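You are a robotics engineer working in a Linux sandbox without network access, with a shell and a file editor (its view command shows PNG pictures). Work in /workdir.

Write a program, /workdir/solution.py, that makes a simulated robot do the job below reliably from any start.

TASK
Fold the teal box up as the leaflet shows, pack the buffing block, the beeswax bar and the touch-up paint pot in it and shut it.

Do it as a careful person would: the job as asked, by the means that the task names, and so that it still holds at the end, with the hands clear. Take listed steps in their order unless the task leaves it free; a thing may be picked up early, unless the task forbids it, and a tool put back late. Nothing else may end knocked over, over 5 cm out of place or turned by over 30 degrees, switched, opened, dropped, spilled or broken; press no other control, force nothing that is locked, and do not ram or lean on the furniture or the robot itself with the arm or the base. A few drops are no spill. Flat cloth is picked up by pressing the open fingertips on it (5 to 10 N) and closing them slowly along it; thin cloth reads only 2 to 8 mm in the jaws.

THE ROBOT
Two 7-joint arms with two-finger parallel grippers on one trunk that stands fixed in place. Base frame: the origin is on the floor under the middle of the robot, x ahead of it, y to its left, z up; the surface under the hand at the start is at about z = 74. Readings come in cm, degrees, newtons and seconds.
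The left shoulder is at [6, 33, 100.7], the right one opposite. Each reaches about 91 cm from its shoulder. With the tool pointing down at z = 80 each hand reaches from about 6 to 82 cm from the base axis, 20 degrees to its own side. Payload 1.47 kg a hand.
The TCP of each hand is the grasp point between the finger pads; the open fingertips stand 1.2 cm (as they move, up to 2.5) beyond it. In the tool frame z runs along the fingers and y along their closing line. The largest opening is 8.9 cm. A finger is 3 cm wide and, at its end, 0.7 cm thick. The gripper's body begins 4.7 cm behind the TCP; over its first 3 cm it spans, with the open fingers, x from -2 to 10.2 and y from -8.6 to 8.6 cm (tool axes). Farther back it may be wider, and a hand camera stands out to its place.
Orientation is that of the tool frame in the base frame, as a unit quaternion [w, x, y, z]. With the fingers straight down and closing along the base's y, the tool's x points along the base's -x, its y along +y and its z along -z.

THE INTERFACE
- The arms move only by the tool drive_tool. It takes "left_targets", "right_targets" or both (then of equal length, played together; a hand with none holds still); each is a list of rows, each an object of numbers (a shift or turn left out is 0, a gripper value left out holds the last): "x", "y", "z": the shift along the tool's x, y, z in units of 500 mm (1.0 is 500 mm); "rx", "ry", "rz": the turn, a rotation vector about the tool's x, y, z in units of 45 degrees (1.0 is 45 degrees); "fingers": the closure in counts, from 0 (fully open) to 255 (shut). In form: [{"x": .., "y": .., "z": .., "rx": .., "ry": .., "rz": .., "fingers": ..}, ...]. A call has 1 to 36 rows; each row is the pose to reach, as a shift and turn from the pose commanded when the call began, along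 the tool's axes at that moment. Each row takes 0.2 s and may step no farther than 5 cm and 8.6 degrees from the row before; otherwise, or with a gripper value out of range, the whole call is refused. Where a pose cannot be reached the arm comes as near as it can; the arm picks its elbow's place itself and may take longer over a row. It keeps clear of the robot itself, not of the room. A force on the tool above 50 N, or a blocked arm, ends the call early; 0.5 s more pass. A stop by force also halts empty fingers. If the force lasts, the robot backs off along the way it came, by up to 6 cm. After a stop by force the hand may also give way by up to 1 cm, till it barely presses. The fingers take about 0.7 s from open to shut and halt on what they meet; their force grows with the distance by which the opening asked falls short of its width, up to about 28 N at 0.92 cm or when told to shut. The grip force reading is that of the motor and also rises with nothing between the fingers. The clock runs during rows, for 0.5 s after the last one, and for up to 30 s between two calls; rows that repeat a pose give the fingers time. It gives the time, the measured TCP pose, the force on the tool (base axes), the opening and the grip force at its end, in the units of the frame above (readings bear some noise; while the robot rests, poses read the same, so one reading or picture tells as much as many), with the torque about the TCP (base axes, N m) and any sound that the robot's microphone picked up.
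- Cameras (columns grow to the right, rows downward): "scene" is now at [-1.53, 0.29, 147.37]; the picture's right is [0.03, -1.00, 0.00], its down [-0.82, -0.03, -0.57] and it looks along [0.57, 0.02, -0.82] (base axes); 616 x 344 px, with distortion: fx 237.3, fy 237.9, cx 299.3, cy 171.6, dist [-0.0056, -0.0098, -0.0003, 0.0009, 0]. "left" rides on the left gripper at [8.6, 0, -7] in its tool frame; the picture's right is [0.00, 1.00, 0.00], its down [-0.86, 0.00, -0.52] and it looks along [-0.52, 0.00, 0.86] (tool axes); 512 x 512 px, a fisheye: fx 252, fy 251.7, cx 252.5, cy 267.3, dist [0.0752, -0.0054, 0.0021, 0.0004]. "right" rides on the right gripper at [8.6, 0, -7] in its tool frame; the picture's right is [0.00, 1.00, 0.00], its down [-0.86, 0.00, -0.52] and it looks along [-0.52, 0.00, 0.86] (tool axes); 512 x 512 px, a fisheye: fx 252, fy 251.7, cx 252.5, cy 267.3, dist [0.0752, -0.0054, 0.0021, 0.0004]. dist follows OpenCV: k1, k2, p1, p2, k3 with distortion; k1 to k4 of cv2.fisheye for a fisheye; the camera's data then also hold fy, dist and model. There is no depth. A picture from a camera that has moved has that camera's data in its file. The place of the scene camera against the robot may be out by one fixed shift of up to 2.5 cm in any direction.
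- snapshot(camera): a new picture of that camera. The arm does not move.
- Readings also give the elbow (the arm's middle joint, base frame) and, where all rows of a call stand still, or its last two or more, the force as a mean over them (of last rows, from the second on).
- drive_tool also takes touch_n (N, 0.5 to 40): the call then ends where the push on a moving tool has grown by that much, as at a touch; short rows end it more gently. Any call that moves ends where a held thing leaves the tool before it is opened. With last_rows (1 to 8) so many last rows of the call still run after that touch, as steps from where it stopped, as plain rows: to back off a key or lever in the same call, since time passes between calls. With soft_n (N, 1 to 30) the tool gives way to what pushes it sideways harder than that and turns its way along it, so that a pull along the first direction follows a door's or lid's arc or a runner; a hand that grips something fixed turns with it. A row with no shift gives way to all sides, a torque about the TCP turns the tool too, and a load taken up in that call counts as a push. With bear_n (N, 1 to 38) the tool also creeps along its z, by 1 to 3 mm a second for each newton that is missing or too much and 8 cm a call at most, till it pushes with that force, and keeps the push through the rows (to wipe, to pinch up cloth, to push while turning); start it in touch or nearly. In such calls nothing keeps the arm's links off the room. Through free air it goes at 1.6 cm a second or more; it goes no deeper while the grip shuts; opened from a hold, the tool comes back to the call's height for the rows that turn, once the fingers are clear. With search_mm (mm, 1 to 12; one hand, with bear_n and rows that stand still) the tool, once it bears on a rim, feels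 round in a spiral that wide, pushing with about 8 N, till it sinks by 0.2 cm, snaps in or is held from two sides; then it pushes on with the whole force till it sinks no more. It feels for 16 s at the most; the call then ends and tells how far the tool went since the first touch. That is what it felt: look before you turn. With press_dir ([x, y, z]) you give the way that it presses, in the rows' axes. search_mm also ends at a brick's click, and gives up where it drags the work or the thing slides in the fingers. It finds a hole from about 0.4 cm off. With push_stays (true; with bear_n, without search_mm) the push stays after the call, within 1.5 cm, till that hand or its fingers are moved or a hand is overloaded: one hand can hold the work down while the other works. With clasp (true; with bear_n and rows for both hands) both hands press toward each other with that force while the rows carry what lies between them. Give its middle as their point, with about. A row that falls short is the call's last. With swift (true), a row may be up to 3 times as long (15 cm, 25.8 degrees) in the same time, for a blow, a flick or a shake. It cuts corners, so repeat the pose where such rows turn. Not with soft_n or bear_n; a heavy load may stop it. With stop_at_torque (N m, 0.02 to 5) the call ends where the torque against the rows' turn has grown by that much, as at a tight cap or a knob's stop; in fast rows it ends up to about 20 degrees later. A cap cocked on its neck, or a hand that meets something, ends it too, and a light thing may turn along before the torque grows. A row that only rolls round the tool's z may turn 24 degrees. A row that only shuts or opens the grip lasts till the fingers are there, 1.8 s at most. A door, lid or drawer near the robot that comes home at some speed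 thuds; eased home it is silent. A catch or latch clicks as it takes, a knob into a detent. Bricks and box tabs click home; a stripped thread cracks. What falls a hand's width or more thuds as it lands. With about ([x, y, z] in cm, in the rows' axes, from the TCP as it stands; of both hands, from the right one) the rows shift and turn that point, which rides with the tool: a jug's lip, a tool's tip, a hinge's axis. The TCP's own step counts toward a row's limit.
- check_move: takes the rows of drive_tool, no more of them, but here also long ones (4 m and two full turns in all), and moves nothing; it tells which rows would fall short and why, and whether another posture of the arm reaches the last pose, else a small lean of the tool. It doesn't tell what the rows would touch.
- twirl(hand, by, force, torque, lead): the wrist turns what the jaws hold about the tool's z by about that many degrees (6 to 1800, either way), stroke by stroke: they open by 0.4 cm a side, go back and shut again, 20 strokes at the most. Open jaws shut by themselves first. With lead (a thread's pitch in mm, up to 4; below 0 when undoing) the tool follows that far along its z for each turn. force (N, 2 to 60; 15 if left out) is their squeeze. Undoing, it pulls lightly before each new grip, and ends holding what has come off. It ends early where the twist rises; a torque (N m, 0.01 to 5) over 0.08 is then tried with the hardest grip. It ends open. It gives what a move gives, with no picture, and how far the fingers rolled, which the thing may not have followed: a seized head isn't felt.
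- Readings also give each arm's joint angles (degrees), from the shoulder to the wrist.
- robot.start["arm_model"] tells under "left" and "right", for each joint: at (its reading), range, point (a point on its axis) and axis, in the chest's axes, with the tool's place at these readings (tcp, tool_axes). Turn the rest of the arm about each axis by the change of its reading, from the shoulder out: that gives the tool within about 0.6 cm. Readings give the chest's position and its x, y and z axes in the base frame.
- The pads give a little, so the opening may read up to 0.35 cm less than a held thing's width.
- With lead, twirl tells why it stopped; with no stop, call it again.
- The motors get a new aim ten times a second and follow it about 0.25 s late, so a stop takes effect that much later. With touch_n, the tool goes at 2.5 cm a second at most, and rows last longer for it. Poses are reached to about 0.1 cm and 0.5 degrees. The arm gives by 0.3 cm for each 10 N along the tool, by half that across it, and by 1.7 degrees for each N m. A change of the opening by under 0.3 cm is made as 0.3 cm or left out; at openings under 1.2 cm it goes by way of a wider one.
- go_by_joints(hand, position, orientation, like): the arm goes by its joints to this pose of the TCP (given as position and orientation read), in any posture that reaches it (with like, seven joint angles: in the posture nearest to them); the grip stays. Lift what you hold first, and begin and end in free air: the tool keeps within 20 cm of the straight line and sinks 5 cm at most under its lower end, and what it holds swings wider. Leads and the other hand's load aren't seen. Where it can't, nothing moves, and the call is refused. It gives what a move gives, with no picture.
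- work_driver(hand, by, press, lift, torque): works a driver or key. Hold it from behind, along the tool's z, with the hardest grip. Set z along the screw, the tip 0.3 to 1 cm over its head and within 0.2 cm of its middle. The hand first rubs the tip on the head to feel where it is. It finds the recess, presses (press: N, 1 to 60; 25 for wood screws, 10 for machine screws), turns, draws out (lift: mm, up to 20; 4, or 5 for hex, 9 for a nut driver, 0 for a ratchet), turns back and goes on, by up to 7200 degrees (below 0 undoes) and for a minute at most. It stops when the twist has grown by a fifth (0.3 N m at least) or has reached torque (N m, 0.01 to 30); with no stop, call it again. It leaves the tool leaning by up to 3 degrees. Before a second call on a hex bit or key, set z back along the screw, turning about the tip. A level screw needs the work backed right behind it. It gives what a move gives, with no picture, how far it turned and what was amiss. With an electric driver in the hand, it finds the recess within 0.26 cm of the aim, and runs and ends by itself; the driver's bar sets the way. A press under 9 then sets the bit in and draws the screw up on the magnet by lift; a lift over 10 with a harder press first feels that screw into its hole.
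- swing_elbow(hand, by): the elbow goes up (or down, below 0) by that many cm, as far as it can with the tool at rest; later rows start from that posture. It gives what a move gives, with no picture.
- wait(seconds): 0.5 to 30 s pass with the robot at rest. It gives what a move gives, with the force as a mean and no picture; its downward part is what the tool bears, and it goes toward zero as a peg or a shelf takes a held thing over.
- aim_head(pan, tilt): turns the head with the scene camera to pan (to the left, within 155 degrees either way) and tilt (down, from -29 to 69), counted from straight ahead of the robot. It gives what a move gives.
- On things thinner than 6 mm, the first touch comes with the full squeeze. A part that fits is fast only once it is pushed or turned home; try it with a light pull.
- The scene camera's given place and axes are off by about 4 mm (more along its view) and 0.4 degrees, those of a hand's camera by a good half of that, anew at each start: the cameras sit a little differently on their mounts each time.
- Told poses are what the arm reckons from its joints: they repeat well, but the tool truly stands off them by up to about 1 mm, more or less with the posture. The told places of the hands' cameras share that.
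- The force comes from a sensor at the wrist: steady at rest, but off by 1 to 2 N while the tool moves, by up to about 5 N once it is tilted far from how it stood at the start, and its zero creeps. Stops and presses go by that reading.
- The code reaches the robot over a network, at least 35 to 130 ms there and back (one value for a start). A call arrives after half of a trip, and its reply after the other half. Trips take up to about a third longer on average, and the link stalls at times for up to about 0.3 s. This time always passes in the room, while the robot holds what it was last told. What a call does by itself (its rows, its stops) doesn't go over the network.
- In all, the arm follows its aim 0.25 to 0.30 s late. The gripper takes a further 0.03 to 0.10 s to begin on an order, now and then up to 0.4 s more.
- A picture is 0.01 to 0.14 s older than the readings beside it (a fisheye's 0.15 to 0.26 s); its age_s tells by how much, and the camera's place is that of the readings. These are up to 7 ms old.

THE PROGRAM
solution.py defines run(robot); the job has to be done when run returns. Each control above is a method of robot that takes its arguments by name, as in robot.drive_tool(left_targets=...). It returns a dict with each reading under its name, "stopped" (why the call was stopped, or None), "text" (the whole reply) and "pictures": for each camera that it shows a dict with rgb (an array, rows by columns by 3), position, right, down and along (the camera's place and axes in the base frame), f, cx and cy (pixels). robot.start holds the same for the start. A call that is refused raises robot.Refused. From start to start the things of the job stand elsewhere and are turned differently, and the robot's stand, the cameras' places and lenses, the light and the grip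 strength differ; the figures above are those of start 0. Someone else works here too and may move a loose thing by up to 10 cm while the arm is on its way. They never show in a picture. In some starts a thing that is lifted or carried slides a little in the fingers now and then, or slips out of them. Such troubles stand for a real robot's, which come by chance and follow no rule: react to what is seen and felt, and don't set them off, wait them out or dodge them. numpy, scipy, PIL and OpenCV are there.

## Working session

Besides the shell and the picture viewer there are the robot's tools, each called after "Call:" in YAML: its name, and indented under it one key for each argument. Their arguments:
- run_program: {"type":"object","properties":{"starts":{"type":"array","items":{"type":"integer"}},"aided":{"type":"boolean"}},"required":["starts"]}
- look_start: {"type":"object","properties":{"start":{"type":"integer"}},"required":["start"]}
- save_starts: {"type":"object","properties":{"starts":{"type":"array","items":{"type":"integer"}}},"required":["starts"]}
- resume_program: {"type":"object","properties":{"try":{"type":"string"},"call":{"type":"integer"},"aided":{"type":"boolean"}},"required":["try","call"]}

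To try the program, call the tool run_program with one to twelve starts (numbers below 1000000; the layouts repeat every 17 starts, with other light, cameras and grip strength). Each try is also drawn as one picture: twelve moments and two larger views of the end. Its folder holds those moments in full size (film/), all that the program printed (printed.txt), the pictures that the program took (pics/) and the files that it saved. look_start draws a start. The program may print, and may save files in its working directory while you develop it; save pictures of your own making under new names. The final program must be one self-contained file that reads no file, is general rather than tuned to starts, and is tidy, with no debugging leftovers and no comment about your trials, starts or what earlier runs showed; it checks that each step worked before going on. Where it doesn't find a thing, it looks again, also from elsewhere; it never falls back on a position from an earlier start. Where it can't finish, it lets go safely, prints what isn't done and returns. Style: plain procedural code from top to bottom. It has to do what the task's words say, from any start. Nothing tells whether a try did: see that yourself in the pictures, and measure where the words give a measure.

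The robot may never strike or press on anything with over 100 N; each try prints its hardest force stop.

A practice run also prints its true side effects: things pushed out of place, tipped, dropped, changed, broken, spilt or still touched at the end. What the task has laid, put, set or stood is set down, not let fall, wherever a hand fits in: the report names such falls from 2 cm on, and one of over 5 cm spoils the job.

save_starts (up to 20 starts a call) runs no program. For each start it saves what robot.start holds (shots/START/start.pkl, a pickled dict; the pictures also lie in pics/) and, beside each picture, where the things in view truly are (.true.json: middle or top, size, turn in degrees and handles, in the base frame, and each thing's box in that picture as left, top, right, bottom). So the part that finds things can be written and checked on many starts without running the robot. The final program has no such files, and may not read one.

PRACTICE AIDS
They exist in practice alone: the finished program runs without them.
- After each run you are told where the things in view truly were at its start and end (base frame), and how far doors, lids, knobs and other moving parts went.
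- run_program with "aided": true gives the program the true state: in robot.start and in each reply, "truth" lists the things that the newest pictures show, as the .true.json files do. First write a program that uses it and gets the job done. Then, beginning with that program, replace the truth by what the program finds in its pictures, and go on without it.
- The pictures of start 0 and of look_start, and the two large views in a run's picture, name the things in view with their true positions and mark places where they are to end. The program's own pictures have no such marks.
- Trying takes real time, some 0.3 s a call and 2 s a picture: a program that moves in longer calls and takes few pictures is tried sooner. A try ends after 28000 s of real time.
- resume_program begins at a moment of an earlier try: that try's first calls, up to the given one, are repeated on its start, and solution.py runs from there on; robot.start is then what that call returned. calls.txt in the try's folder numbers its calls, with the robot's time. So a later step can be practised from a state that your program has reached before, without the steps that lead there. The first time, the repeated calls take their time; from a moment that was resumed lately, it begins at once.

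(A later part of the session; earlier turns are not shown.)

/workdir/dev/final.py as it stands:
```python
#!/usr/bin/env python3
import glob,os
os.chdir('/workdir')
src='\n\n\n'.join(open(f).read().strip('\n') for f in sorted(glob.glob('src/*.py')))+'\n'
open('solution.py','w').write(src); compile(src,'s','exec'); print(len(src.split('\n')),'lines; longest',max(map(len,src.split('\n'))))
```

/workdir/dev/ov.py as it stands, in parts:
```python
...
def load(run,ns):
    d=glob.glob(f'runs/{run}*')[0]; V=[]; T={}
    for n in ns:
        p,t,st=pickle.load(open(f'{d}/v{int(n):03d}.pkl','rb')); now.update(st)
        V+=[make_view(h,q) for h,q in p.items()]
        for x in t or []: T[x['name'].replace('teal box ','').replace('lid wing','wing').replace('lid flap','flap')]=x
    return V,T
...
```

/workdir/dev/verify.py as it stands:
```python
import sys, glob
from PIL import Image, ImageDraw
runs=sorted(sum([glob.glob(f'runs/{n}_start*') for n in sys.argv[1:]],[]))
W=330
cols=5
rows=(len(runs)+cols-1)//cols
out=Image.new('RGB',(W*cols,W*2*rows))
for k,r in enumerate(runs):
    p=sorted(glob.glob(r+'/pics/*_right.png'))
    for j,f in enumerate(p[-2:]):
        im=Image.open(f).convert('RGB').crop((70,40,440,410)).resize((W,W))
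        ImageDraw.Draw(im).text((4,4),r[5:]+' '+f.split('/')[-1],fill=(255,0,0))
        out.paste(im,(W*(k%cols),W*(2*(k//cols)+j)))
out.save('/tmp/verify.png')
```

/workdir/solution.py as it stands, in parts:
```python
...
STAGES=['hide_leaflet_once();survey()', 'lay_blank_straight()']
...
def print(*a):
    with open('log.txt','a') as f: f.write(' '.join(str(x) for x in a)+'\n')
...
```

```bash
cd /workdir && python3 dev/final.py && python3 - <<'EOF'
import ast,re
s=open('/workdir/solution.py').read(); t=ast.parse(s)
names=[n.name for n in t.body if isinstance(n,(ast.FunctionDef,ast.ClassDef))]+[x.id for n in t.body if isinstance(n,ast.Assign) for x in n.targets if isinstance(x,ast.Name)]
print('unused:',[n for n in names if len(re.findall(r'\b'+n+r'\b',s))<2])
print('suspect:',re.findall(r'.*(?:truth|open\(|pickle|TEST|STAGES|debug).*',s))
EOF
cp solution.py dev/solution_120.py; cp -r src dev/src_120
```

```text
1221 lines; longest 120
unused: ['run']
suspect: []
```

Call:
run_program:
  starts: [77,78,79,80,81,82,83,84,85,86,87,88]

```text
start 77: the program ran to its end; ended at 719 s after 328 calls; force stops 0; side effects: none; picture: runs/120_start77/film.png
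truly, at the start (base frame, cm): teal box middle [41.6, 20.5, 74.1], turned -10.0 degrees; buffing block middle [34.7, -23.8, 75.9], turned -35.0 degrees; teal box inside top [41.6, 20.7, 74.3], turned -10.0 degrees; beeswax bar middle [38.7, -16.8, 75.9], turned -24.0 degrees; touch-up paint pot middle [42.6, -9.9, 76.1], turned -30.0 degrees; teal box back wall middle [43.3, 30.2, 74.1], turned to -0.0 degrees (shut 90.0, open 0.0); small goods board middle [38.7, -16.8, 74.4], turned -30.0 degrees; teal box front wall middle [39.9, 10.9, 74.1], turned to -0.0 degrees (shut 90.0, open 0.0); teal box left side middle [30.7, 22.5, 74.1], turned to 0.0 degrees (shut 90.0, open 0.0); teal box right side middle [52.5, 18.6, 74.1], turned to 0.0 degrees (shut 90.0, open 0.0); teal box wall top middle [39.4, 8.2, 74.1], turned to -0.0 degrees (shut 90.0, open 0.0); teal box left back ear middle [32.4, 32.1, 74.1], turned to 0.0 degrees (shut 90.0, open 0.0); teal box left front ear middle [29.0, 12.6, 74.1], turned to -0.0 degrees (shut 90.0, open 0.0); teal box right back ear middle [54.2, 28.2, 74.1], turned to 0.0 degrees (shut 90.0, open 0.0); teal box right front ear middle [50.7, 8.8, 74.1], turned to -0.0 degrees (shut 90.0, open 0.0); teal box inner wall middle [38.9, 5.5, 74.1], turned to 0.0 degrees (shut 90.0, open 0.0)
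truly, at the end (base frame, cm): teal box wall top middle [39.8, 10.2, 79.0], turned to 84.9 degrees (shut 90.0, open 0.0); teal box lid middle [39.8, 18.0, 78.9], turned to 93.0 degrees (shut 90.0, open 0.0); teal box lid flap middle [39.8, 11.0, 76.9], turned to 86.6 degrees (shut 90.0, open 0.0); teal box inner wall middle [39.8, 10.6, 76.6], turned to 94.2 degrees (shut 90.0, open 0.0); teal box front wall middle [39.8, 9.9, 76.6], turned to 89.4 degrees (shut 90.0, open 0.0); teal box right side middle [48.5, 17.3, 76.6], turned to 90.2 degrees (shut 90.0, open 0.0); teal box left side middle [31.2, 17.3, 76.6], turned to 90.9 degrees (shut 90.0, open 0.0); teal box back wall middle [39.8, 24.8, 76.6], turned to 87.4 degrees (shut 90.0, open 0.0); small goods board middle [38.7, -16.8, 74.4], turned -30.0 degrees
truly, parts that move: teal box back wall turns from 90 (shut) to 0 (open) degrees: -0 at the start, -0.2 to 90.5 on the way, 87.4 at the end; teal box front wall turns from 90 (shut) to 0 (open) degrees: -0 at the start, -0 to 90.6 on the way, 89.4 at the end; teal box left side turns from 90 (shut) to 0 (open) degrees: 0 at the start, -0.1 to 151.6 on the way, 90.9 at the end; teal box right side turns from 90 (shut) to 0 (open) degrees: 0 at the start, 0 to 150.4 on the way, 90.2 at the end; teal box wall top turns from 90 (shut) to 0 (open) degrees: -0 at the start, -0 to 98.5 on the way, 84.9 at the end; teal box left back ear turns from 90 (shut) to 0 (open) degrees: 0 at the start, -48.3 to 172 on the way, 89.6 at the end; teal box left front ear turns from 90 (shut) to 0 (open) degrees: -0 at the start, -48.4 to 169.6 on the way, 89.6 at the end; teal box right back ear turns from 90 (shut) to 0 (open) degrees: 0 at the start, -43.8 to 172 on the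 way, 89.4 at the end
The box is folded, packed and shut.

start 78: the program ran to its end; ended at 732 s after 351 calls; force stops 0; side effects: none; picture: runs/120_start78/film.png
truly, at the start (base frame, cm): teal box middle [42.3, 11.4, 74.1], turned -94.0 degrees; buffing block middle [59.4, -12.2, 75.9], turned 97.0 degrees; teal box inside top [42.5, 11.4, 74.3], turned -94.0 degrees; beeswax bar middle [51.5, -13.8, 75.9], turned 108.0 degrees; touch-up paint pot middle [43.7, -15.5, 76.1], turned 102.0 degrees; teal box back wall middle [52.1, 10.8, 74.1], turned to -0.0 degrees (shut 90.0, open 0.0); teal box left side middle [43.1, 22.5, 74.1], turned to 0.0 degrees (shut 90.0, open 0.0); teal box front wall middle [32.5, 12.1, 74.1], turned to -0.0 degrees (shut 90.0, open 0.0); teal box left back ear middle [52.8, 21.8, 74.1], turned to 0.0 degrees (shut 90.0, open 0.0); small goods board middle [51.5, -13.8, 74.4], turned 102.0 degrees; teal box right side middle [41.6, 0.4, 74.1], turned to 0.0 degrees (shut 90.0, open 0.0); teal box wall top middle [29.8, 12.2, 74.1], turned to -0.0 degrees (shut 90.0, open 0.0); teal box left front ear middle [33.1, 23.1, 74.1], turned to -0.0 degrees (shut 90.0, open 0.0); teal box right back ear middle [51.4, -0.3, 74.1], turned to 0.0 degrees (shut 90.0, open 0.0); teal box inner wall middle [27.1, 12.4, 74.1], turned to 0.0 degrees (shut 90.0, open 0.0); teal box lid middle [61.4, 10.1, 74.1], turned to 0.0 degrees (shut 90.0, open 0.0)
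truly, at the end (base frame, cm): teal box wall top middle [39.9, 8.5, 79.0], turned to 86.2 degrees (shut 90.0, open 0.0); teal box lid middle [40.0, 16.3, 78.8], turned to 93.9 degrees (shut 90.0, open 0.0); teal box inner wall middle [39.9, 8.9, 76.6], turned to 92.9 degrees (shut 90.0, open 0.0); teal box lid flap middle [39.9, 9.4, 76.6], turned to 85.8 degrees (shut 90.0, open 0.0); teal box front wall middle [39.9, 8.2, 76.6], turned to 89.4 degrees (shut 90.0, open 0.0); teal box right side middle [48.6, 15.5, 76.6], turned to 91.0 degrees (shut 90.0, open 0.0); teal box left side middle [31.4, 15.8, 76.6], turned to 90.8 degrees (shut 90.0, open 0.0); teal box back wall middle [40.2, 23.2, 76.6], turned to 87.5 degrees (shut 90.0, open 0.0); small goods board middle [51.5, -13.8, 74.4], turned 102.0 degrees
truly, parts that move: teal box back wall turns from 90 (shut) to 0 (open) degrees: -0 at the start, -0.1 to 90.6 on the way, 87.5 at the end; teal box left side turns from 90 (shut) to 0 (open) degrees: 0 at the start, 0 to 151.3 on the way, 90.8 at the end; teal box front wall turns from 90 (shut) to 0 (open) degrees: -0 at the start, -0 to 90.5 on the way, 89.4 at the end; teal box left back ear turns from 90 (shut) to 0 (open) degrees: 0 at the start, -47.5 to 172 on the way, 89.6 at the end; teal box right side turns from 90 (shut) to 0 (open) degrees: 0 at the start, 0 to 151.7 on the way, 91 at the end; teal box wall top turns from 90 (shut) to 0 (open) degrees: -0 at the start, -0 to 98.7 on the way, 86.2 at the end; teal box left front ear turns from 90 (shut) to 0 (open) degrees: -0 at the start, -47.5 to 169.7 on the way, 89.6 at the end; teal box right back ear turns from 90 (shut) to 0 (open) degrees: 0 at the start, -48.8 to 172 on the way, 89.5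 at the end
packing the touch-up paint pot: it is not between the fingers
The box is folded, packed and shut.

start 79: the program ran to its end; ended at 720 s after 328 calls; force stops 0; side effects: none; picture: runs/120_start79/film.png
truly, at the start (base frame, cm): teal box middle [44.6, 9.3, 74.1], turned -98.0 degrees; buffing block middle [51.2, -14.4, 75.9], turned -176.0 degrees; teal box inside top [44.8, 9.3, 74.3], turned -98.0 degrees; beeswax bar middle [52.5, -22.3, 75.9], turned -165.0 degrees; touch-up paint pot middle [53.8, -30.2, 76.1], turned -171.0 degrees; teal box left side middle [46.2, 20.3, 74.1], turned to 0.0 degrees (shut 90.0, open 0.0); teal box front wall middle [34.9, 10.7, 74.1], turned to -0.0 degrees (shut 90.0, open 0.0); teal box back wall middle [54.3, 7.9, 74.1], turned to -0.0 degrees (shut 90.0, open 0.0); small goods board middle [52.5, -22.3, 74.4], turned -171.0 degrees; teal box wall top middle [32.2, 11.1, 74.1], turned to -0.0 degrees (shut 90.0, open 0.0); teal box left front ear middle [36.3, 21.7, 74.1], turned to -0.0 degrees (shut 90.0, open 0.0); teal box left back ear middle [55.9, 18.8, 74.1], turned to 0.0 degrees (shut 90.0, open 0.0); teal box right side middle [43.0, -1.6, 74.1], turned to 0.0 degrees (shut 90.0, open 0.0); teal box inner wall middle [29.5, 11.5, 74.1], turned to 0.0 degrees (shut 90.0, open 0.0); teal box right front ear middle [33.1, -0.2, 74.1], turned to -0.0 degrees (shut 90.0, open 0.0); teal box right back ear middle [52.7, -3.0, 74.1], turned to 0.0 degrees (shut 90.0, open 0.0)
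truly, at the end (base frame, cm): teal box wall top middle [39.9, 8.6, 79.0], turned to 83.5 degrees (shut 90.0, open 0.0); teal box lid middle [39.9, 16.4, 78.8], turned to 93.8 degrees (shut 90.0, open 0.0); teal box inner wall middle [39.9, 9.0, 76.7], turned to 95.6 degrees (shut 90.0, open 0.0); teal box lid flap middle [39.9, 9.4, 76.7], turned to 85.9 degrees (shut 90.0, open 0.0); teal box front wall middle [39.9, 8.2, 76.6], turned to 89.4 degrees (shut 90.0, open 0.0); teal box left side middle [31.3, 15.6, 76.6], turned to 91.4 degrees (shut 90.0, open 0.0); teal box right side middle [48.5, 15.7, 76.6], turned to 89.9 degrees (shut 90.0, open 0.0); teal box back wall middle [39.8, 23.2, 76.6], turned to 87.5 degrees (shut 90.0, open 0.0); small goods board middle [52.5, -22.3, 74.4], turned -171.0 degrees
truly, parts that move: teal box left side turns from 90 (shut) to 0 (open) degrees: 0 at the start, -0.1 to 152.7 on the way, 91.4 at the end; teal box front wall turns from 90 (shut) to 0 (open) degrees: -0 at the start, -0 to 90.5 on the way, 89.4 at the end; teal box back wall turns from 90 (shut) to 0 (open) degrees: -0 at the start, -0.1 to 90.5 on the way, 87.5 at the end; teal box wall top turns from 90 (shut) to 0 (open) degrees: -0 at the start, -0 to 98.6 on the way, 83.5 at the end; teal box left front ear turns from 90 (shut) to 0 (open) degrees: -0 at the start, -52.3 to 167.7 on the way, 89.6 at the end; teal box left back ear turns from 90 (shut) to 0 (open) degrees: 0 at the start, -52.3 to 172 on the way, 89.7 at the end; teal box right side turns from 90 (shut) to 0 (open) degrees: 0 at the start, -0.1 to 149.6 on the way, 89.9 at the end; teal box inner wall turns from 90 (shut) to 0 (open) degrees: 0 at the start, 0 to 108.8 on the way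, 95.6 at the end
The box is folded, packed and shut.

start 80: the program ran to its end; ended at 754 s after 335 calls; force stops 0; side effects: none; picture: runs/120_start80/film.png
truly, at the start (base frame, cm): teal box middle [52.6, 18.2, 74.1], turned 26.0 degrees; buffing block middle [44.7, -11.4, 75.9], turned 140.0 degrees; teal box inside top [52.5, 18.4, 74.3], turned 26.0 degrees; beeswax bar middle [40.0, -17.9, 75.9], turned 151.0 degrees; touch-up paint pot middle [35.4, -24.5, 76.1], turned 145.0 degrees; teal box left back ear middle [38.4, 22.1, 74.1], turned to 0.0 degrees (shut 90.0, open 0.0); teal box left side middle [42.7, 13.3, 74.1], turned to 0.0 degrees (shut 90.0, open 0.0); teal box back wall middle [48.2, 27.0, 74.1], turned to -0.0 degrees (shut 90.0, open 0.0); teal box left lid wing middle [35.0, 31.2, 74.1], turned to 0.0 degrees (shut 90.0, open 0.0); small goods board middle [40.0, -17.9, 74.4], turned 145.0 degrees; teal box lid middle [44.1, 35.4, 74.1], turned to 0.0 degrees (shut 90.0, open 0.0); teal box left front ear middle [47.1, 4.3, 74.1], turned to -0.0 degrees (shut 90.0, open 0.0); teal box front wall middle [57.0, 9.4, 74.1], turned to -0.0 degrees (shut 90.0, open 0.0); teal box right back ear middle [58.2, 31.9, 74.1], turned to 0.0 degrees (shut 90.0, open 0.0); teal box right side middle [62.5, 23.1, 74.1], turned to 0.0 degrees (shut 90.0, open 0.0); teal box wall top middle [58.2, 6.9, 74.1], turned to -0.0 degrees (shut 90.0, open 0.0)
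truly, at the end (base frame, cm): teal box wall top middle [39.8, 8.6, 79.0], turned to 83.8 degrees (shut 90.0, open 0.0); teal box lid middle [39.8, 16.4, 78.9], turned to 92.8 degrees (shut 90.0, open 0.0); teal box lid flap middle [39.8, 9.4, 76.9], turned to 86.8 degrees (shut 90.0, open 0.0); teal box inner wall middle [39.8, 9.0, 76.7], turned to 95.3 degrees (shut 90.0, open 0.0); teal box front wall middle [39.8, 8.2, 76.6], turned to 89.4 degrees (shut 90.0, open 0.0); teal box right side middle [48.4, 15.7, 76.6], turned to 90.4 degrees (shut 90.0, open 0.0); teal box left side middle [31.2, 15.7, 76.6], turned to 91.2 degrees (shut 90.0, open 0.0); teal box back wall middle [39.8, 23.2, 76.6], turned to 87.4 degrees (shut 90.0, open 0.0); small goods board middle [40.0, -17.9, 74.4], turned 145.0 degrees
truly, parts that move: teal box left back ear turns from 90 (shut) to 0 (open) degrees: 0 at the start, -50.2 to 172 on the way, 89.5 at the end; teal box left side turns from 90 (shut) to 0 (open) degrees: 0 at the start, -0.1 to 152.1 on the way, 91.2 at the end; teal box back wall turns from 90 (shut) to 0 (open) degrees: -0 at the start, -0.2 to 90.6 on the way, 87.4 at the end; teal box left lid wing turns from 90 (shut) to 0 (open) degrees: 0 at the start, 0 to 172 on the way, 94.1 at the end; teal box lid turns from 90 (shut) to 0 (open) degrees: 0 at the start, -20.9 to 92.8 on the way, 92.8 at the end; teal box left front ear turns from 90 (shut) to 0 (open) degrees: -0 at the start, -50.2 to 169.4 on the way, 89.6 at the end; teal box front wall turns from 90 (shut) to 0 (open) degrees: -0 at the start, -0 to 90.6 on the way, 89.4 at the end; teal box right back ear turns from 90 (shut) to 0 (open) degrees: 0 at the start, -45 to 172 on the way,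 89.4 at the end
The box is folded, packed and shut.

start 81: the program ran to its end; ended at 780 s after 361 calls; force stops 0; side effects: none; picture: runs/120_start81/film.png
truly, at the start (base frame, cm): teal box middle [41.1, 15.9, 74.1], turned -113.0 degrees; buffing block middle [54.2, -10.2, 75.9], turned 142.0 degrees; teal box inside top [41.2, 15.9, 74.3], turned -113.0 degrees; beeswax bar middle [49.8, -16.9, 75.9], turned 153.0 degrees; touch-up paint pot middle [45.4, -23.6, 76.1], turned 147.0 degrees; small goods board middle [49.8, -16.9, 74.4], turned 147.0 degrees; teal box left side middle [45.4, 26.1, 74.1], turned to 0.0 degrees (shut 90.0, open 0.0); teal box back wall middle [50.1, 12.1, 74.1], turned to -0.0 degrees (shut 90.0, open 0.0); teal box front wall middle [32.0, 19.8, 74.1], turned to -0.0 degrees (shut 90.0, open 0.0); teal box right lid wing middle [55.1, -0.9, 74.1], turned to 0.0 degrees (shut 90.0, open 0.0); teal box left back ear middle [54.4, 22.3, 74.1], turned to 0.0 degrees (shut 90.0, open 0.0); teal box left front ear middle [36.2, 30.0, 74.1], turned to -0.0 degrees (shut 90.0, open 0.0); teal box wall top middle [29.5, 20.8, 74.1], turned to -0.0 degrees (shut 90.0, open 0.0); teal box right side middle [36.8, 5.7, 74.1], turned to 0.0 degrees (shut 90.0, open 0.0); teal box inner wall middle [27.0, 21.9, 74.1], turned to 0.0 degrees (shut 90.0, open 0.0); teal box right back ear middle [45.8, 2.0, 74.1], turned to 0.0 degrees (shut 90.0, open 0.0)
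truly, at the end (base frame, cm): teal box wall top middle [40.0, 9.5, 79.0], turned to 83.4 degrees (shut 90.0, open 0.0); teal box lid middle [39.9, 17.3, 78.8], turned to 93.9 degrees (shut 90.0, open 0.0); teal box inner wall middle [40.0, 9.9, 76.7], turned to 95.7 degrees (shut 90.0, open 0.0); teal box lid flap middle [40.0, 10.3, 76.7], turned to 85.8 degrees (shut 90.0, open 0.0); teal box front wall middle [40.0, 9.2, 76.6], turned to 89.4 degrees (shut 90.0, open 0.0); teal box left side middle [31.3, 16.5, 76.6], turned to 91.0 degrees (shut 90.0, open 0.0); teal box right side middle [48.6, 16.6, 76.6], turned to 90.4 degrees (shut 90.0, open 0.0); teal box back wall middle [39.9, 24.1, 76.6], turned to 87.5 degrees (shut 90.0, open 0.0); small goods board middle [49.8, -16.9, 74.4], turned 147.0 degrees
truly, parts that move: teal box left side turns from 90 (shut) to 0 (open) degrees: 0 at the start, -0.1 to 151.9 on the way, 91 at the end; teal box back wall turns from 90 (shut) to 0 (open) degrees: -0 at the start, -0.1 to 90.6 on the way, 87.5 at the end; teal box front wall turns from 90 (shut) to 0 (open) degrees: -0 at the start, -0.1 to 90.6 on the way, 89.4 at the end; teal box right lid wing turns from 90 (shut) to 0 (open) degrees: 0 at the start, 0 to 172 on the way, 102.5 at the end; teal box left back ear turns from 90 (shut) to 0 (open) degrees: 0 at the start, -49.4 to 172 on the way, 89.6 at the end; teal box left front ear turns from 90 (shut) to 0 (open) degrees: -0 at the start, -49.5 to 168.4 on the way, 89.6 at the end; teal box wall top turns from 90 (shut) to 0 (open) degrees: -0 at the start, -0 to 98.4 on the way, 83.4 at the end; teal box right side turns from 90 (shut) to 0 (open) degrees: 0 at the start, 0 to 150.7 on the way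, 90.4 at the end
The box is folded, packed and shut.

start 82: the program ran to its end; ended at 801 s after 353 calls; force stops 0; side effects: none; picture: runs/120_start82/film.png
truly, at the start (base frame, cm): teal box middle [62.3, 22.2, 74.1], turned -28.0 degrees; buffing block middle [42.5, -21.7, 75.9], turned -15.0 degrees; teal box inside top [62.4, 22.3, 74.3], turned -28.0 degrees; beeswax bar middle [43.8, -13.9, 75.9], turned -4.0 degrees; touch-up paint pot middle [45.1, -6.0, 76.1], turned -10.0 degrees; small goods board middle [43.8, -13.9, 74.4], turned -10.0 degrees; teal box left front ear middle [47.9, 18.5, 74.1], turned to -0.0 degrees (shut 90.0, open 0.0); teal box inner wall middle [55.2, 8.7, 74.1], turned to 0.0 degrees (shut 90.0, open 0.0); teal box left side middle [52.6, 27.4, 74.1], turned to 0.0 degrees (shut 90.0, open 0.0); teal box wall top middle [56.5, 11.1, 74.1], turned to -0.0 degrees (shut 90.0, open 0.0); teal box front wall middle [57.7, 13.5, 74.1], turned to -0.0 degrees (shut 90.0, open 0.0); teal box right front ear middle [67.4, 8.2, 74.1], turned to -0.0 degrees (shut 90.0, open 0.0)
truly, at the end (base frame, cm): teal box wall top middle [40.6, 13.8, 79.0], turned to 83.2 degrees (shut 90.0, open 0.0); teal box lid middle [40.6, 21.6, 78.9], turned to 93.0 degrees (shut 90.0, open 0.0); teal box lid flap middle [40.6, 14.6, 76.9], turned to 86.7 degrees (shut 90.0, open 0.0); teal box front wall middle [40.6, 13.4, 76.6], turned to 89.4 degrees (shut 90.0, open 0.0); teal box left lid wing middle [32.5, 21.3, 77.1], turned to 93.1 degrees (shut 90.0, open 0.0); teal box left side middle [32.0, 20.9, 76.6], turned to 90.7 degrees (shut 90.0, open 0.0); teal box right side middle [49.3, 20.9, 76.6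], turned to 89.4 degrees (shut 90.0, open 0.0); teal box back wall middle [40.6, 28.4, 76.6], turned to 87.4 degrees (shut 90.0, open 0.0); small goods board middle [43.8, -13.9, 74.4], turned -10.0 degrees
truly, parts that move: teal box left front ear turns from 90 (shut) to 0 (open) degrees: -0 at the start, -46.9 to 168 on the way, 89.6 at the end; teal box inner wall turns from 90 (shut) to 0 (open) degrees: 0 at the start, -1.8 to 108.9 on the way, 95.9 at the end; teal box left side turns from 90 (shut) to 0 (open) degrees: 0 at the start, -0.1 to 151.2 on the way, 90.7 at the end; teal box wall top turns from 90 (shut) to 0 (open) degrees: -0 at the start, -0 to 98.5 on the way, 83.2 at the end; teal box front wall turns from 90 (shut) to 0 (open) degrees: -0 at the start, -0.1 to 90.5 on the way, 89.4 at the end; teal box right front ear turns from 90 (shut) to 0 (open) degrees: -0 at the start, -28 to 170.4 on the way, 89.6 at the end; teal box left back ear turns from 90 (shut) to 0 (open) degrees: 0 at the start, -46.9 to 172 on the way, 89.5 at the end; teal box back wall turns from 90 (shut) to 0 (open) degrees: -0 at the start, -0.1 to 90.6 on the way, 87.4 at the end
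The box is folded, packed and shut.

start 83: the program ran to its end; ended at 705 s after 323 calls; force stops 0; side effects: none; picture: runs/120_start83/film.png
truly, at the start (base frame, cm): teal box middle [43.1, 10.7, 74.1], turned -49.0 degrees; buffing block middle [35.0, -23.9, 75.9], turned -56.0 degrees; teal box inside top [43.2, 10.9, 74.3], turned -49.0 degrees; beeswax bar middle [41.2, -18.8, 75.9], turned -45.0 degrees; touch-up paint pot middle [47.3, -13.7, 76.1], turned -51.0 degrees; small goods board middle [41.2, -18.8, 74.4], turned -51.0 degrees; teal box back wall middle [50.5, 17.2, 74.1], turned to -0.0 degrees (shut 90.0, open 0.0); teal box left side middle [35.8, 19.1, 74.1], turned to 0.0 degrees (shut 90.0, open 0.0); teal box left back ear middle [43.2, 25.5, 74.1], turned to 0.0 degrees (shut 90.0, open 0.0); teal box front wall middle [35.7, 4.3, 74.1], turned to -0.0 degrees (shut 90.0, open 0.0); teal box right side middle [50.4, 2.4, 74.1], turned to 0.0 degrees (shut 90.0, open 0.0); teal box right back ear middle [57.7, 8.8, 74.1], turned to 0.0 degrees (shut 90.0, open 0.0); teal box wall top middle [33.6, 2.5, 74.1], turned to -0.0 degrees (shut 90.0, open 0.0); teal box left front ear middle [28.3, 12.5, 74.1], turned to -0.0 degrees (shut 90.0, open 0.0); teal box lid middle [57.5, 23.3, 74.1], turned to 0.0 degrees (shut 90.0, open 0.0); teal box right front ear middle [42.8, -4.2, 74.1], turned to -0.0 degrees (shut 90.0, open 0.0)
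truly, at the end (base frame, cm): teal box wall top middle [40.0, 8.4, 79.0], turned to 86.7 degrees (shut 90.0, open 0.0); teal box lid middle [40.1, 16.2, 78.9], turned to 93.0 degrees (shut 90.0, open 0.0); teal box lid flap middle [40.0, 9.2, 76.9], turned to 86.6 degrees (shut 90.0, open 0.0); teal box inner wall middle [40.0, 8.8, 76.6], turned to 92.4 degrees (shut 90.0, open 0.0); teal box front wall middle [40.0, 8.0, 76.6], turned to 89.4 degrees (shut 90.0, open 0.0); teal box right side middle [48.7, 15.4, 76.6], turned to 90.1 degrees (shut 90.0, open 0.0); teal box left side middle [31.4, 15.6, 76.6], turned to 91.3 degrees (shut 90.0, open 0.0); teal box back wall middle [40.1, 23.0, 76.6], turned to 87.4 degrees (shut 90.0, open 0.0); small goods board middle [41.2, -18.8, 74.4], turned -51.0 degrees
truly, parts that move: teal box back wall turns from 90 (shut) to 0 (open) degrees: -0 at the start, -0.4 to 90.5 on the way, 87.4 at the end; teal box left side turns from 90 (shut) to 0 (open) degrees: 0 at the start, -0.1 to 152 on the way, 91.3 at the end; teal box left back ear turns from 90 (shut) to 0 (open) degrees: 0 at the start, -49.9 to 172 on the way, 89.7 at the end; teal box front wall turns from 90 (shut) to 0 (open) degrees: -0 at the start, -0 to 90.5 on the way, 89.4 at the end; teal box right side turns from 90 (shut) to 0 (open) degrees: 0 at the start, -0.2 to 150.1 on the way, 90.1 at the end; teal box right back ear turns from 90 (shut) to 0 (open) degrees: 0 at the start, -42.7 to 172 on the way, 89.4 at the end; teal box wall top turns from 90 (shut) to 0 (open) degrees: -0 at the start, -0 to 98.6 on the way, 86.7 at the end; teal box left front ear turns from 90 (shut) to 0 (open) degrees: -0 at the start, -49.9 to 167.8 on the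 way, 89.6 at the end
The box is folded, packed and shut.

start 84: the program ran to its end; ended at 719 s after 339 calls; force stops 0; side effects: none; picture: runs/120_start84/film.png
truly, at the start (base frame, cm): teal box middle [52.5, 18.8, 74.1], turned -101.0 degrees; buffing block middle [67.0, -27.1, 75.9], turned 18.0 degrees; teal box inside top [52.7, 18.8, 74.3], turned -101.0 degrees; beeswax bar middle [63.9, -19.7, 75.9], turned 29.0 degrees; touch-up paint pot middle [60.9, -12.4, 76.1], turned 23.0 degrees; teal box front wall middle [42.9, 20.7, 74.1], turned to -0.0 degrees (shut 90.0, open 0.0); teal box left front ear middle [44.8, 31.5, 74.1], turned to -0.0 degrees (shut 90.0, open 0.0); teal box wall top middle [40.2, 21.2, 74.1], turned to -0.0 degrees (shut 90.0, open 0.0); teal box left side middle [54.6, 29.7, 74.1], turned to 0.0 degrees (shut 90.0, open 0.0); teal box inner wall middle [37.6, 21.7, 74.1], turned to 0.0 degrees (shut 90.0, open 0.0); teal box right front ear middle [40.6, 9.8, 74.1], turned to -0.0 degrees (shut 90.0, open 0.0); teal box back wall middle [62.2, 16.9, 74.1], turned to -0.0 degrees (shut 90.0, open 0.0); teal box left back ear middle [64.2, 27.8, 74.1], turned to 0.0 degrees (shut 90.0, open 0.0); teal box right side middle [50.4, 7.9, 74.1], turned to 0.0 degrees (shut 90.0, open 0.0); small goods board middle [63.9, -19.7, 74.4], turned 23.0 degrees; teal box right back ear middle [60.0, 6.1, 74.1], turned to 0.0 degrees (shut 90.0, open 0.0)
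truly, at the end (base frame, cm): teal box wall top middle [40.0, 8.4, 79.0], turned to 84.1 degrees (shut 90.0, open 0.0); teal box lid middle [40.1, 16.2, 78.9], turned to 93.2 degrees (shut 90.0, open 0.0); teal box lid flap middle [40.0, 9.3, 76.8], turned to 86.5 degrees (shut 90.0, open 0.0); teal box inner wall middle [40.0, 8.8, 76.7], turned to 95.0 degrees (shut 90.0, open 0.0); teal box front wall middle [40.0, 8.1, 76.6], turned to 89.4 degrees (shut 90.0, open 0.0); teal box right side middle [48.8, 15.5, 76.6], turned to 89.7 degrees (shut 90.0, open 0.0); teal box left side middle [31.5, 15.6, 76.6], turned to 90.7 degrees (shut 90.0, open 0.0); teal box back wall middle [40.1, 23.1, 76.6], turned to 87.5 degrees (shut 90.0, open 0.0); small goods board middle [63.9, -19.7, 74.4], turned 23.0 degrees
truly, parts that move: teal box front wall turns from 90 (shut) to 0 (open) degrees: -0 at the start, -0 to 90.6 on the way, 89.4 at the end; teal box left front ear turns from 90 (shut) to 0 (open) degrees: -0 at the start, -47.6 to 169.4 on the way, 89.6 at the end; teal box wall top turns from 90 (shut) to 0 (open) degrees: -0 at the start, -1.9 to 98.4 on the way, 84.1 at the end; teal box left side turns from 90 (shut) to 0 (open) degrees: 0 at the start, -0.1 to 151.4 on the way, 90.7 at the end; teal box inner wall turns from 90 (shut) to 0 (open) degrees: 0 at the start, -2.6 to 109.3 on the way, 95 at the end; teal box right front ear turns from 90 (shut) to 0 (open) degrees: -0 at the start, -37.5 to 170 on the way, 89.6 at the end; teal box back wall turns from 90 (shut) to 0 (open) degrees: -0 at the start, -0.3 to 90.5 on the way, 87.5 at the end; teal box left back ear turns from 90 (shut) to 0 (open) degrees: 0 at the start, -47.5 to 172 on the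 way, 89.7 at the end
The box is folded, packed and shut.

start 85: the program ran to its end; ended at 750 s after 348 calls; force stops 0; side effects: none; picture: runs/120_start85/film.png
truly, at the start (base frame, cm): teal box middle [48.9, 15.1, 74.1], turned -60.0 degrees; buffing block middle [52.1, -26.0, 75.9], turned 29.0 degrees; teal box inside top [49.1, 15.2, 74.3], turned -60.0 degrees; beeswax bar middle [47.6, -19.4, 75.9], turned 40.0 degrees; touch-up paint pot middle [43.1, -12.8, 76.1], turned 34.0 degrees; small goods board middle [47.6, -19.4, 74.4], turned 34.0 degrees; teal box front wall middle [40.4, 10.1, 74.1], turned to -0.0 degrees (shut 90.0, open 0.0); teal box wall top middle [38.1, 8.7, 74.1], turned to -0.0 degrees (shut 90.0, open 0.0); teal box inner wall middle [35.7, 7.4, 74.1], turned to 0.0 degrees (shut 90.0, open 0.0); teal box left side middle [43.3, 24.6, 74.1], turned to 0.0 degrees (shut 90.0, open 0.0); teal box left front ear middle [34.7, 19.6, 74.1], turned to -0.0 degrees (shut 90.0, open 0.0); teal box right side middle [54.5, 5.5, 74.1], turned to 0.0 degrees (shut 90.0, open 0.0); teal box right front ear middle [45.9, 0.5, 74.1], turned to -0.0 degrees (shut 90.0, open 0.0); teal box back wall middle [57.4, 20.0, 74.1], turned to -0.0 degrees (shut 90.0, open 0.0); teal box left back ear middle [51.8, 29.5, 74.1], turned to 0.0 degrees (shut 90.0, open 0.0); teal box right back ear middle [62.9, 10.5, 74.1], turned to 0.0 degrees (shut 90.0, open 0.0)
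truly, at the end (base frame, cm): teal box wall top middle [40.1, 8.6, 79.0], turned to 85.3 degrees (shut 90.0, open 0.0); teal box lid middle [40.2, 16.4, 78.9], turned to 93.0 degrees (shut 90.0, open 0.0); teal box lid flap middle [40.1, 9.4, 76.9], turned to 86.7 degrees (shut 90.0, open 0.0); teal box inner wall middle [40.1, 8.9, 76.6], turned to 93.8 degrees (shut 90.0, open 0.0); teal box front wall middle [40.1, 8.2, 76.6], turned to 89.4 degrees (shut 90.0, open 0.0); teal box left lid wing middle [32.1, 16.1, 77.1], turned to 93.3 degrees (shut 90.0, open 0.0); teal box right side middle [48.8, 15.6, 76.6], turned to 90.9 degrees (shut 90.0, open 0.0); teal box left side middle [31.5, 15.7, 76.6], turned to 89.7 degrees (shut 90.0, open 0.0); teal box back wall middle [40.2, 23.2, 76.6], turned to 87.4 degrees (shut 90.0, open 0.0); small goods board middle [47.6, -19.4, 74.4], turned 34.0 degrees
truly, parts that move: teal box front wall turns from 90 (shut) to 0 (open) degrees: -0 at the start, -0.1 to 90.6 on the way, 89.4 at the end; teal box wall top turns from 90 (shut) to 0 (open) degrees: -0 at the start, -0 to 98.5 on the way, 85.3 at the end; teal box inner wall turns from 90 (shut) to 0 (open) degrees: 0 at the start, -1.6 to 108.7 on the way, 93.8 at the end; teal box left side turns from 90 (shut) to 0 (open) degrees: 0 at the start, -0.1 to 149.2 on the way, 89.7 at the end; teal box left front ear turns from 90 (shut) to 0 (open) degrees: -0 at the start, -39.4 to 170.4 on the way, 89.6 at the end; teal box right side turns from 90 (shut) to 0 (open) degrees: 0 at the start, -0.1 to 151.8 on the way, 90.9 at the end; teal box right front ear turns from 90 (shut) to 0 (open) degrees: -0 at the start, -49.3 to 169.4 on the way, 89.6 at the end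; teal box back wall turns from 90 (shut) to 0 (open) degrees: -0 at the start, -0.2 to 90.5 on the way, 87.4 at the end
The box is folded, packed and shut.

start 86: the program ran to its end; ended at 809 s after 360 calls; force stops 0; side effects: none; picture: runs/120_start86/film.png
truly, at the start (base frame, cm): teal box middle [53.4, 17.2, 74.1], turned -28.0 degrees; buffing block middle [58.2, -13.4, 75.9], turned 140.0 degrees; teal box inside top [53.5, 17.3, 74.3], turned -28.0 degrees; beeswax bar middle [53.6, -19.9, 75.9], turned 151.0 degrees; touch-up paint pot middle [49.0, -26.5, 76.1], turned 145.0 degrees; teal box front wall middle [48.9, 8.4, 74.1], turned to -0.0 degrees (shut 90.0, open 0.0); teal box left front ear middle [39.0, 13.4, 74.1], turned to -0.0 degrees (shut 90.0, open 0.0); teal box wall top middle [47.6, 6.0, 74.1], turned to -0.0 degrees (shut 90.0, open 0.0); teal box inner wall middle [46.4, 3.6, 74.1], turned to 0.0 degrees (shut 90.0, open 0.0); teal box left side middle [43.6, 22.3, 74.1], turned to 0.0 degrees (shut 90.0, open 0.0); teal box right front ear middle [58.6, 3.2, 74.1], turned to -0.0 degrees (shut 90.0, open 0.0); teal box right side middle [63.2, 12.0, 74.1], turned to 0.0 degrees (shut 90.0, open 0.0); teal box back wall middle [58.0, 25.9, 74.1], turned to -0.0 degrees (shut 90.0, open 0.0); small goods board middle [53.6, -19.9, 74.4], turned 145.0 degrees; teal box left back ear middle [48.1, 30.9, 74.1], turned to 0.0 degrees (shut 90.0, open 0.0); teal box right back ear middle [67.7, 20.7, 74.1], turned to 0.0 degrees (shut 90.0, open 0.0)
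truly, at the end (base frame, cm): teal box wall top middle [40.0, 8.4, 79.0], turned to 83.9 degrees (shut 90.0, open 0.0); teal box lid middle [39.9, 16.2, 78.8], turned to 93.5 degrees (shut 90.0, open 0.0); teal box lid flap middle [40.0, 9.2, 76.8], turned to 86.2 degrees (shut 90.0, open 0.0); teal box inner wall middle [40.0, 8.8, 76.7], turned to 95.2 degrees (shut 90.0, open 0.0); teal box front wall middle [40.0, 8.1, 76.6], turned to 89.4 degrees (shut 90.0, open 0.0); teal box left side middle [31.3, 15.4, 76.6], turned to 91.1 degrees (shut 90.0, open 0.0); teal box right side middle [48.5, 15.5, 76.6], turned to 90.9 degrees (shut 90.0, open 0.0); teal box back wall middle [39.9, 23.0, 76.6], turned to 87.5 degrees (shut 90.0, open 0.0); small goods board middle [53.6, -19.9, 74.4], turned 145.0 degrees
truly, parts that move: teal box front wall turns from 90 (shut) to 0 (open) degrees: -0 at the start, -0 to 90.6 on the way, 89.4 at the end; teal box left front ear turns from 90 (shut) to 0 (open) degrees: -0 at the start, -50.1 to 170 on the way, 89.6 at the end; teal box wall top turns from 90 (shut) to 0 (open) degrees: -0 at the start, -0 to 98.7 on the way, 83.9 at the end; teal box inner wall turns from 90 (shut) to 0 (open) degrees: 0 at the start, 0 to 109.4 on the way, 95.2 at the end; teal box left side turns from 90 (shut) to 0 (open) degrees: 0 at the start, -0.1 to 152.1 on the way, 91.1 at the end; teal box right front ear turns from 90 (shut) to 0 (open) degrees: -0 at the start, -48.1 to 170.7 on the way, 89.6 at the end; teal box right side turns from 90 (shut) to 0 (open) degrees: 0 at the start, -0.1 to 151.5 on the way, 90.9 at the end; teal box back wall turns from 90 (shut) to 0 (open) degrees: -0 at the start, -0.2 to 90.6 on the way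, 87.5 at the end
The box is folded, packed and shut.

start 87: the program ran to its end; ended at 775 s after 337 calls; force stops 0; side effects: none; picture: runs/120_start87/film.png
truly, at the start (base frame, cm): teal box middle [46.1, 13.7, 74.1], turned 19.0 degrees; buffing block middle [50.9, -14.7, 75.9], turned -95.0 degrees; teal box inside top [46.1, 13.8, 74.3], turned 19.0 degrees; beeswax bar middle [58.9, -14.8, 75.9], turned -84.0 degrees; touch-up paint pot middle [66.9, -14.8, 76.1], turned -90.0 degrees; teal box back wall middle [43.0, 23.0, 74.1], turned to -0.0 degrees (shut 90.0, open 0.0); teal box left side middle [35.6, 10.1, 74.1], turned to 0.0 degrees (shut 90.0, open 0.0); teal box left back ear middle [32.5, 19.4, 74.1], turned to 0.0 degrees (shut 90.0, open 0.0); teal box front wall middle [49.3, 4.4, 74.1], turned to -0.0 degrees (shut 90.0, open 0.0); teal box right side middle [56.6, 17.2, 74.1], turned to 0.0 degrees (shut 90.0, open 0.0); teal box right back ear middle [53.5, 26.5, 74.1], turned to 0.0 degrees (shut 90.0, open 0.0); teal box wall top middle [50.2, 1.8, 74.1], turned to -0.0 degrees (shut 90.0, open 0.0); teal box lid middle [40.0, 31.8, 74.1], turned to 0.0 degrees (shut 90.0, open 0.0); teal box left front ear middle [38.9, 0.7, 74.1], turned to -0.0 degrees (shut 90.0, open 0.0); teal box left lid wing middle [30.4, 28.9, 74.1], turned to 0.0 degrees (shut 90.0, open 0.0); teal box right front ear middle [59.8, 7.8, 74.1], turned to -0.0 degrees (shut 90.0, open 0.0)
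truly, at the end (base frame, cm): teal box wall top middle [40.0, 8.7, 79.0], turned to 84.4 degrees (shut 90.0, open 0.0); teal box lid middle [40.1, 16.5, 78.8], turned to 93.5 degrees (shut 90.0, open 0.0); teal box lid flap middle [40.0, 9.5, 76.8], turned to 86.2 degrees (shut 90.0, open 0.0); teal box inner wall middle [40.0, 9.1, 76.7], turned to 94.7 degrees (shut 90.0, open 0.0); teal box front wall middle [40.0, 8.4, 76.6], turned to 89.4 degrees (shut 90.0, open 0.0); teal box right side middle [48.7, 15.7, 76.6], turned to 89.9 degrees (shut 90.0, open 0.0); teal box left side middle [31.4, 15.9, 76.6], turned to 90.9 degrees (shut 90.0, open 0.0); teal box back wall middle [40.1, 23.3, 76.6], turned to 87.5 degrees (shut 90.0, open 0.0); small goods board middle [59.0, -14.8, 74.4], turned -90.0 degrees
truly, parts that move: teal box back wall turns from 90 (shut) to 0 (open) degrees: -0 at the start, -0.1 to 90.6 on the way, 87.5 at the end; teal box left side turns from 90 (shut) to 0 (open) degrees: 0 at the start, 0 to 151.6 on the way, 90.9 at the end; teal box left back ear turns from 90 (shut) to 0 (open) degrees: 0 at the start, -48.3 to 172 on the way, 89.7 at the end; teal box front wall turns from 90 (shut) to 0 (open) degrees: -0 at the start, -0 to 90.5 on the way, 89.4 at the end; teal box right side turns from 90 (shut) to 0 (open) degrees: 0 at the start, -0.1 to 150 on the way, 89.9 at the end; teal box right back ear turns from 90 (shut) to 0 (open) degrees: 0 at the start, -42.2 to 172 on the way, 89.4 at the end; teal box wall top turns from 90 (shut) to 0 (open) degrees: -0 at the start, -0 to 98.4 on the way, 84.4 at the end; teal box lid turns from 90 (shut) to 0 (open) degrees: 0 at the start, -11 to 93.5 on the way, 93.5 at the end
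The box is folded, packed and shut.

start 88: the program ran to its end; ended at 740 s after 350 calls; force stops 0; side effects: none; picture: runs/120_start88/film.png
truly, at the start (base frame, cm): teal box middle [53.0, 18.4, 74.1], turned -86.0 degrees; buffing block middle [67.5, -8.1, 75.9], turned 83.0 degrees; teal box inside top [53.1, 18.4, 74.3], turned -86.0 degrees; beeswax bar middle [59.6, -7.8, 75.9], turned 94.0 degrees; touch-up paint pot middle [51.6, -7.5, 76.1], turned 88.0 degrees; teal box wall top middle [40.4, 17.6, 74.1], turned to -0.0 degrees (shut 90.0, open 0.0); teal box front wall middle [43.2, 17.8, 74.1], turned to -0.0 degrees (shut 90.0, open 0.0); teal box inner wall middle [37.7, 17.4, 74.1], turned to 0.0 degrees (shut 90.0, open 0.0); teal box left front ear middle [42.3, 28.8, 74.1], turned to -0.0 degrees (shut 90.0, open 0.0); teal box left side middle [52.2, 29.4, 74.1], turned to 0.0 degrees (shut 90.0, open 0.0); teal box right front ear middle [43.7, 6.7, 74.1], turned to -0.0 degrees (shut 90.0, open 0.0); teal box right side middle [53.7, 7.3, 74.1], turned to 0.0 degrees (shut 90.0, open 0.0); small goods board middle [59.6, -7.8, 74.4], turned 88.0 degrees; teal box back wall middle [62.8, 19.0, 74.1], turned to -0.0 degrees (shut 90.0, open 0.0); teal box left back ear middle [62.0, 30.0, 74.1], turned to 0.0 degrees (shut 90.0, open 0.0); teal box right back ear middle [63.4, 8.0, 74.1], turned to 0.0 degrees (shut 90.0, open 0.0)
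truly, at the end (base frame, cm): teal box wall top middle [40.1, 12.5, 79.0], turned to 83.9 degrees (shut 90.0, open 0.0); teal box lid middle [40.0, 20.3, 78.9], turned to 93.1 degrees (shut 90.0, open 0.0); teal box lid flap middle [40.1, 13.3, 76.8], turned to 86.5 degrees (shut 90.0, open 0.0); teal box inner wall middle [40.1, 12.9, 76.7], turned to 95.2 degrees (shut 90.0, open 0.0); teal box front wall middle [40.1, 12.2, 76.6], turned to 89.4 degrees (shut 90.0, open 0.0); teal box left lid wing middle [31.9, 20.0, 77.1], turned to 93.6 degrees (shut 90.0, open 0.0); teal box left side middle [31.4, 19.5, 76.6], turned to 90.8 degrees (shut 90.0, open 0.0); teal box right side middle [48.6, 19.7, 76.6], turned to 90.4 degrees (shut 90.0, open 0.0); teal box back wall middle [39.9, 27.1, 76.6], turned to 87.4 degrees (shut 90.0, open 0.0); small goods board middle [59.6, -7.8, 74.4], turned 88.0 degrees
truly, parts that move: teal box wall top turns from 90 (shut) to 0 (open) degrees: -0 at the start, -0 to 98.6 on the way, 83.9 at the end; teal box front wall turns from 90 (shut) to 0 (open) degrees: -0 at the start, -0.1 to 90.6 on the way, 89.4 at the end; teal box inner wall turns from 90 (shut) to 0 (open) degrees: 0 at the start, -1.6 to 108.6 on the way, 95.2 at the end; teal box left front ear turns from 90 (shut) to 0 (open) degrees: -0 at the start, -47.8 to 170.1 on the way, 89.6 at the end; teal box left side turns from 90 (shut) to 0 (open) degrees: 0 at the start, -0.1 to 151.4 on the way, 90.8 at the end; teal box right front ear turns from 90 (shut) to 0 (open) degrees: -0 at the start, -44.8 to 171.6 on the way, 89.6 at the end; teal box right side turns from 90 (shut) to 0 (open) degrees: 0 at the start, 0 to 150.6 on the way, 90.4 at the end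; teal box back wall turns from 90 (shut) to 0 (open) degrees: -0 at the start, -0.1 to 90.6 on the way, 87.4 at the end
The box is folded, packed and shut.
```

```bash
cd /workdir && cmp solution.py dev/solution_120.py && echo same && python3 - <<'EOF'
import glob, json
from PIL import Image, ImageDraw
runs=sorted(glob.glob('runs/120_start*')); W=230
out=Image.new('RGB',(W*6,W*5))
for k,r in enumerate(runs):
    for j,f in enumerate(sorted(glob.glob(r+'/pics/*_right.png'))[-2:]):
        im=Image.open(f).convert('RGB').crop((130,130,380,380)).resize((W,W)).point(lambda v:min(255,v*1.4))
        ImageDraw.Draw(im).text((4,4),r[5:],fill=(255,0,0)); out.paste(im,(W*(k%6),W*(2*(k//6)+j)))
p=sorted(glob.glob('runs/120_start78/pics/*_right.png'))[-7:-2]
for k,f in enumerate(p):
    im=Image.open(f).convert('RGB').resize((W,W)); pos=json.load(open(f[:-3]+'json'))['position']
    ImageDraw.Draw(im).text((4,4),f'78 {f[-13:-10]}',fill=(255,0,0)); out.paste(im,(W*k,W*4)); print(f,pos)
out.save('/tmp/verify120.png')
EOF
```

```text
same
runs/120_start78/pics/340_right.png [39.98, -1.83, 100.45]
runs/120_start78/pics/344_right.png [56.32, -15.25, 96.32]
runs/120_start78/pics/352_right.png [39.86, -1.75, 100.66]
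runs/120_start78/pics/355_right.png [56.2, -15.55, 96.24]
runs/120_start78/pics/358_right.png [64.31, -16.65, 96.29]
```

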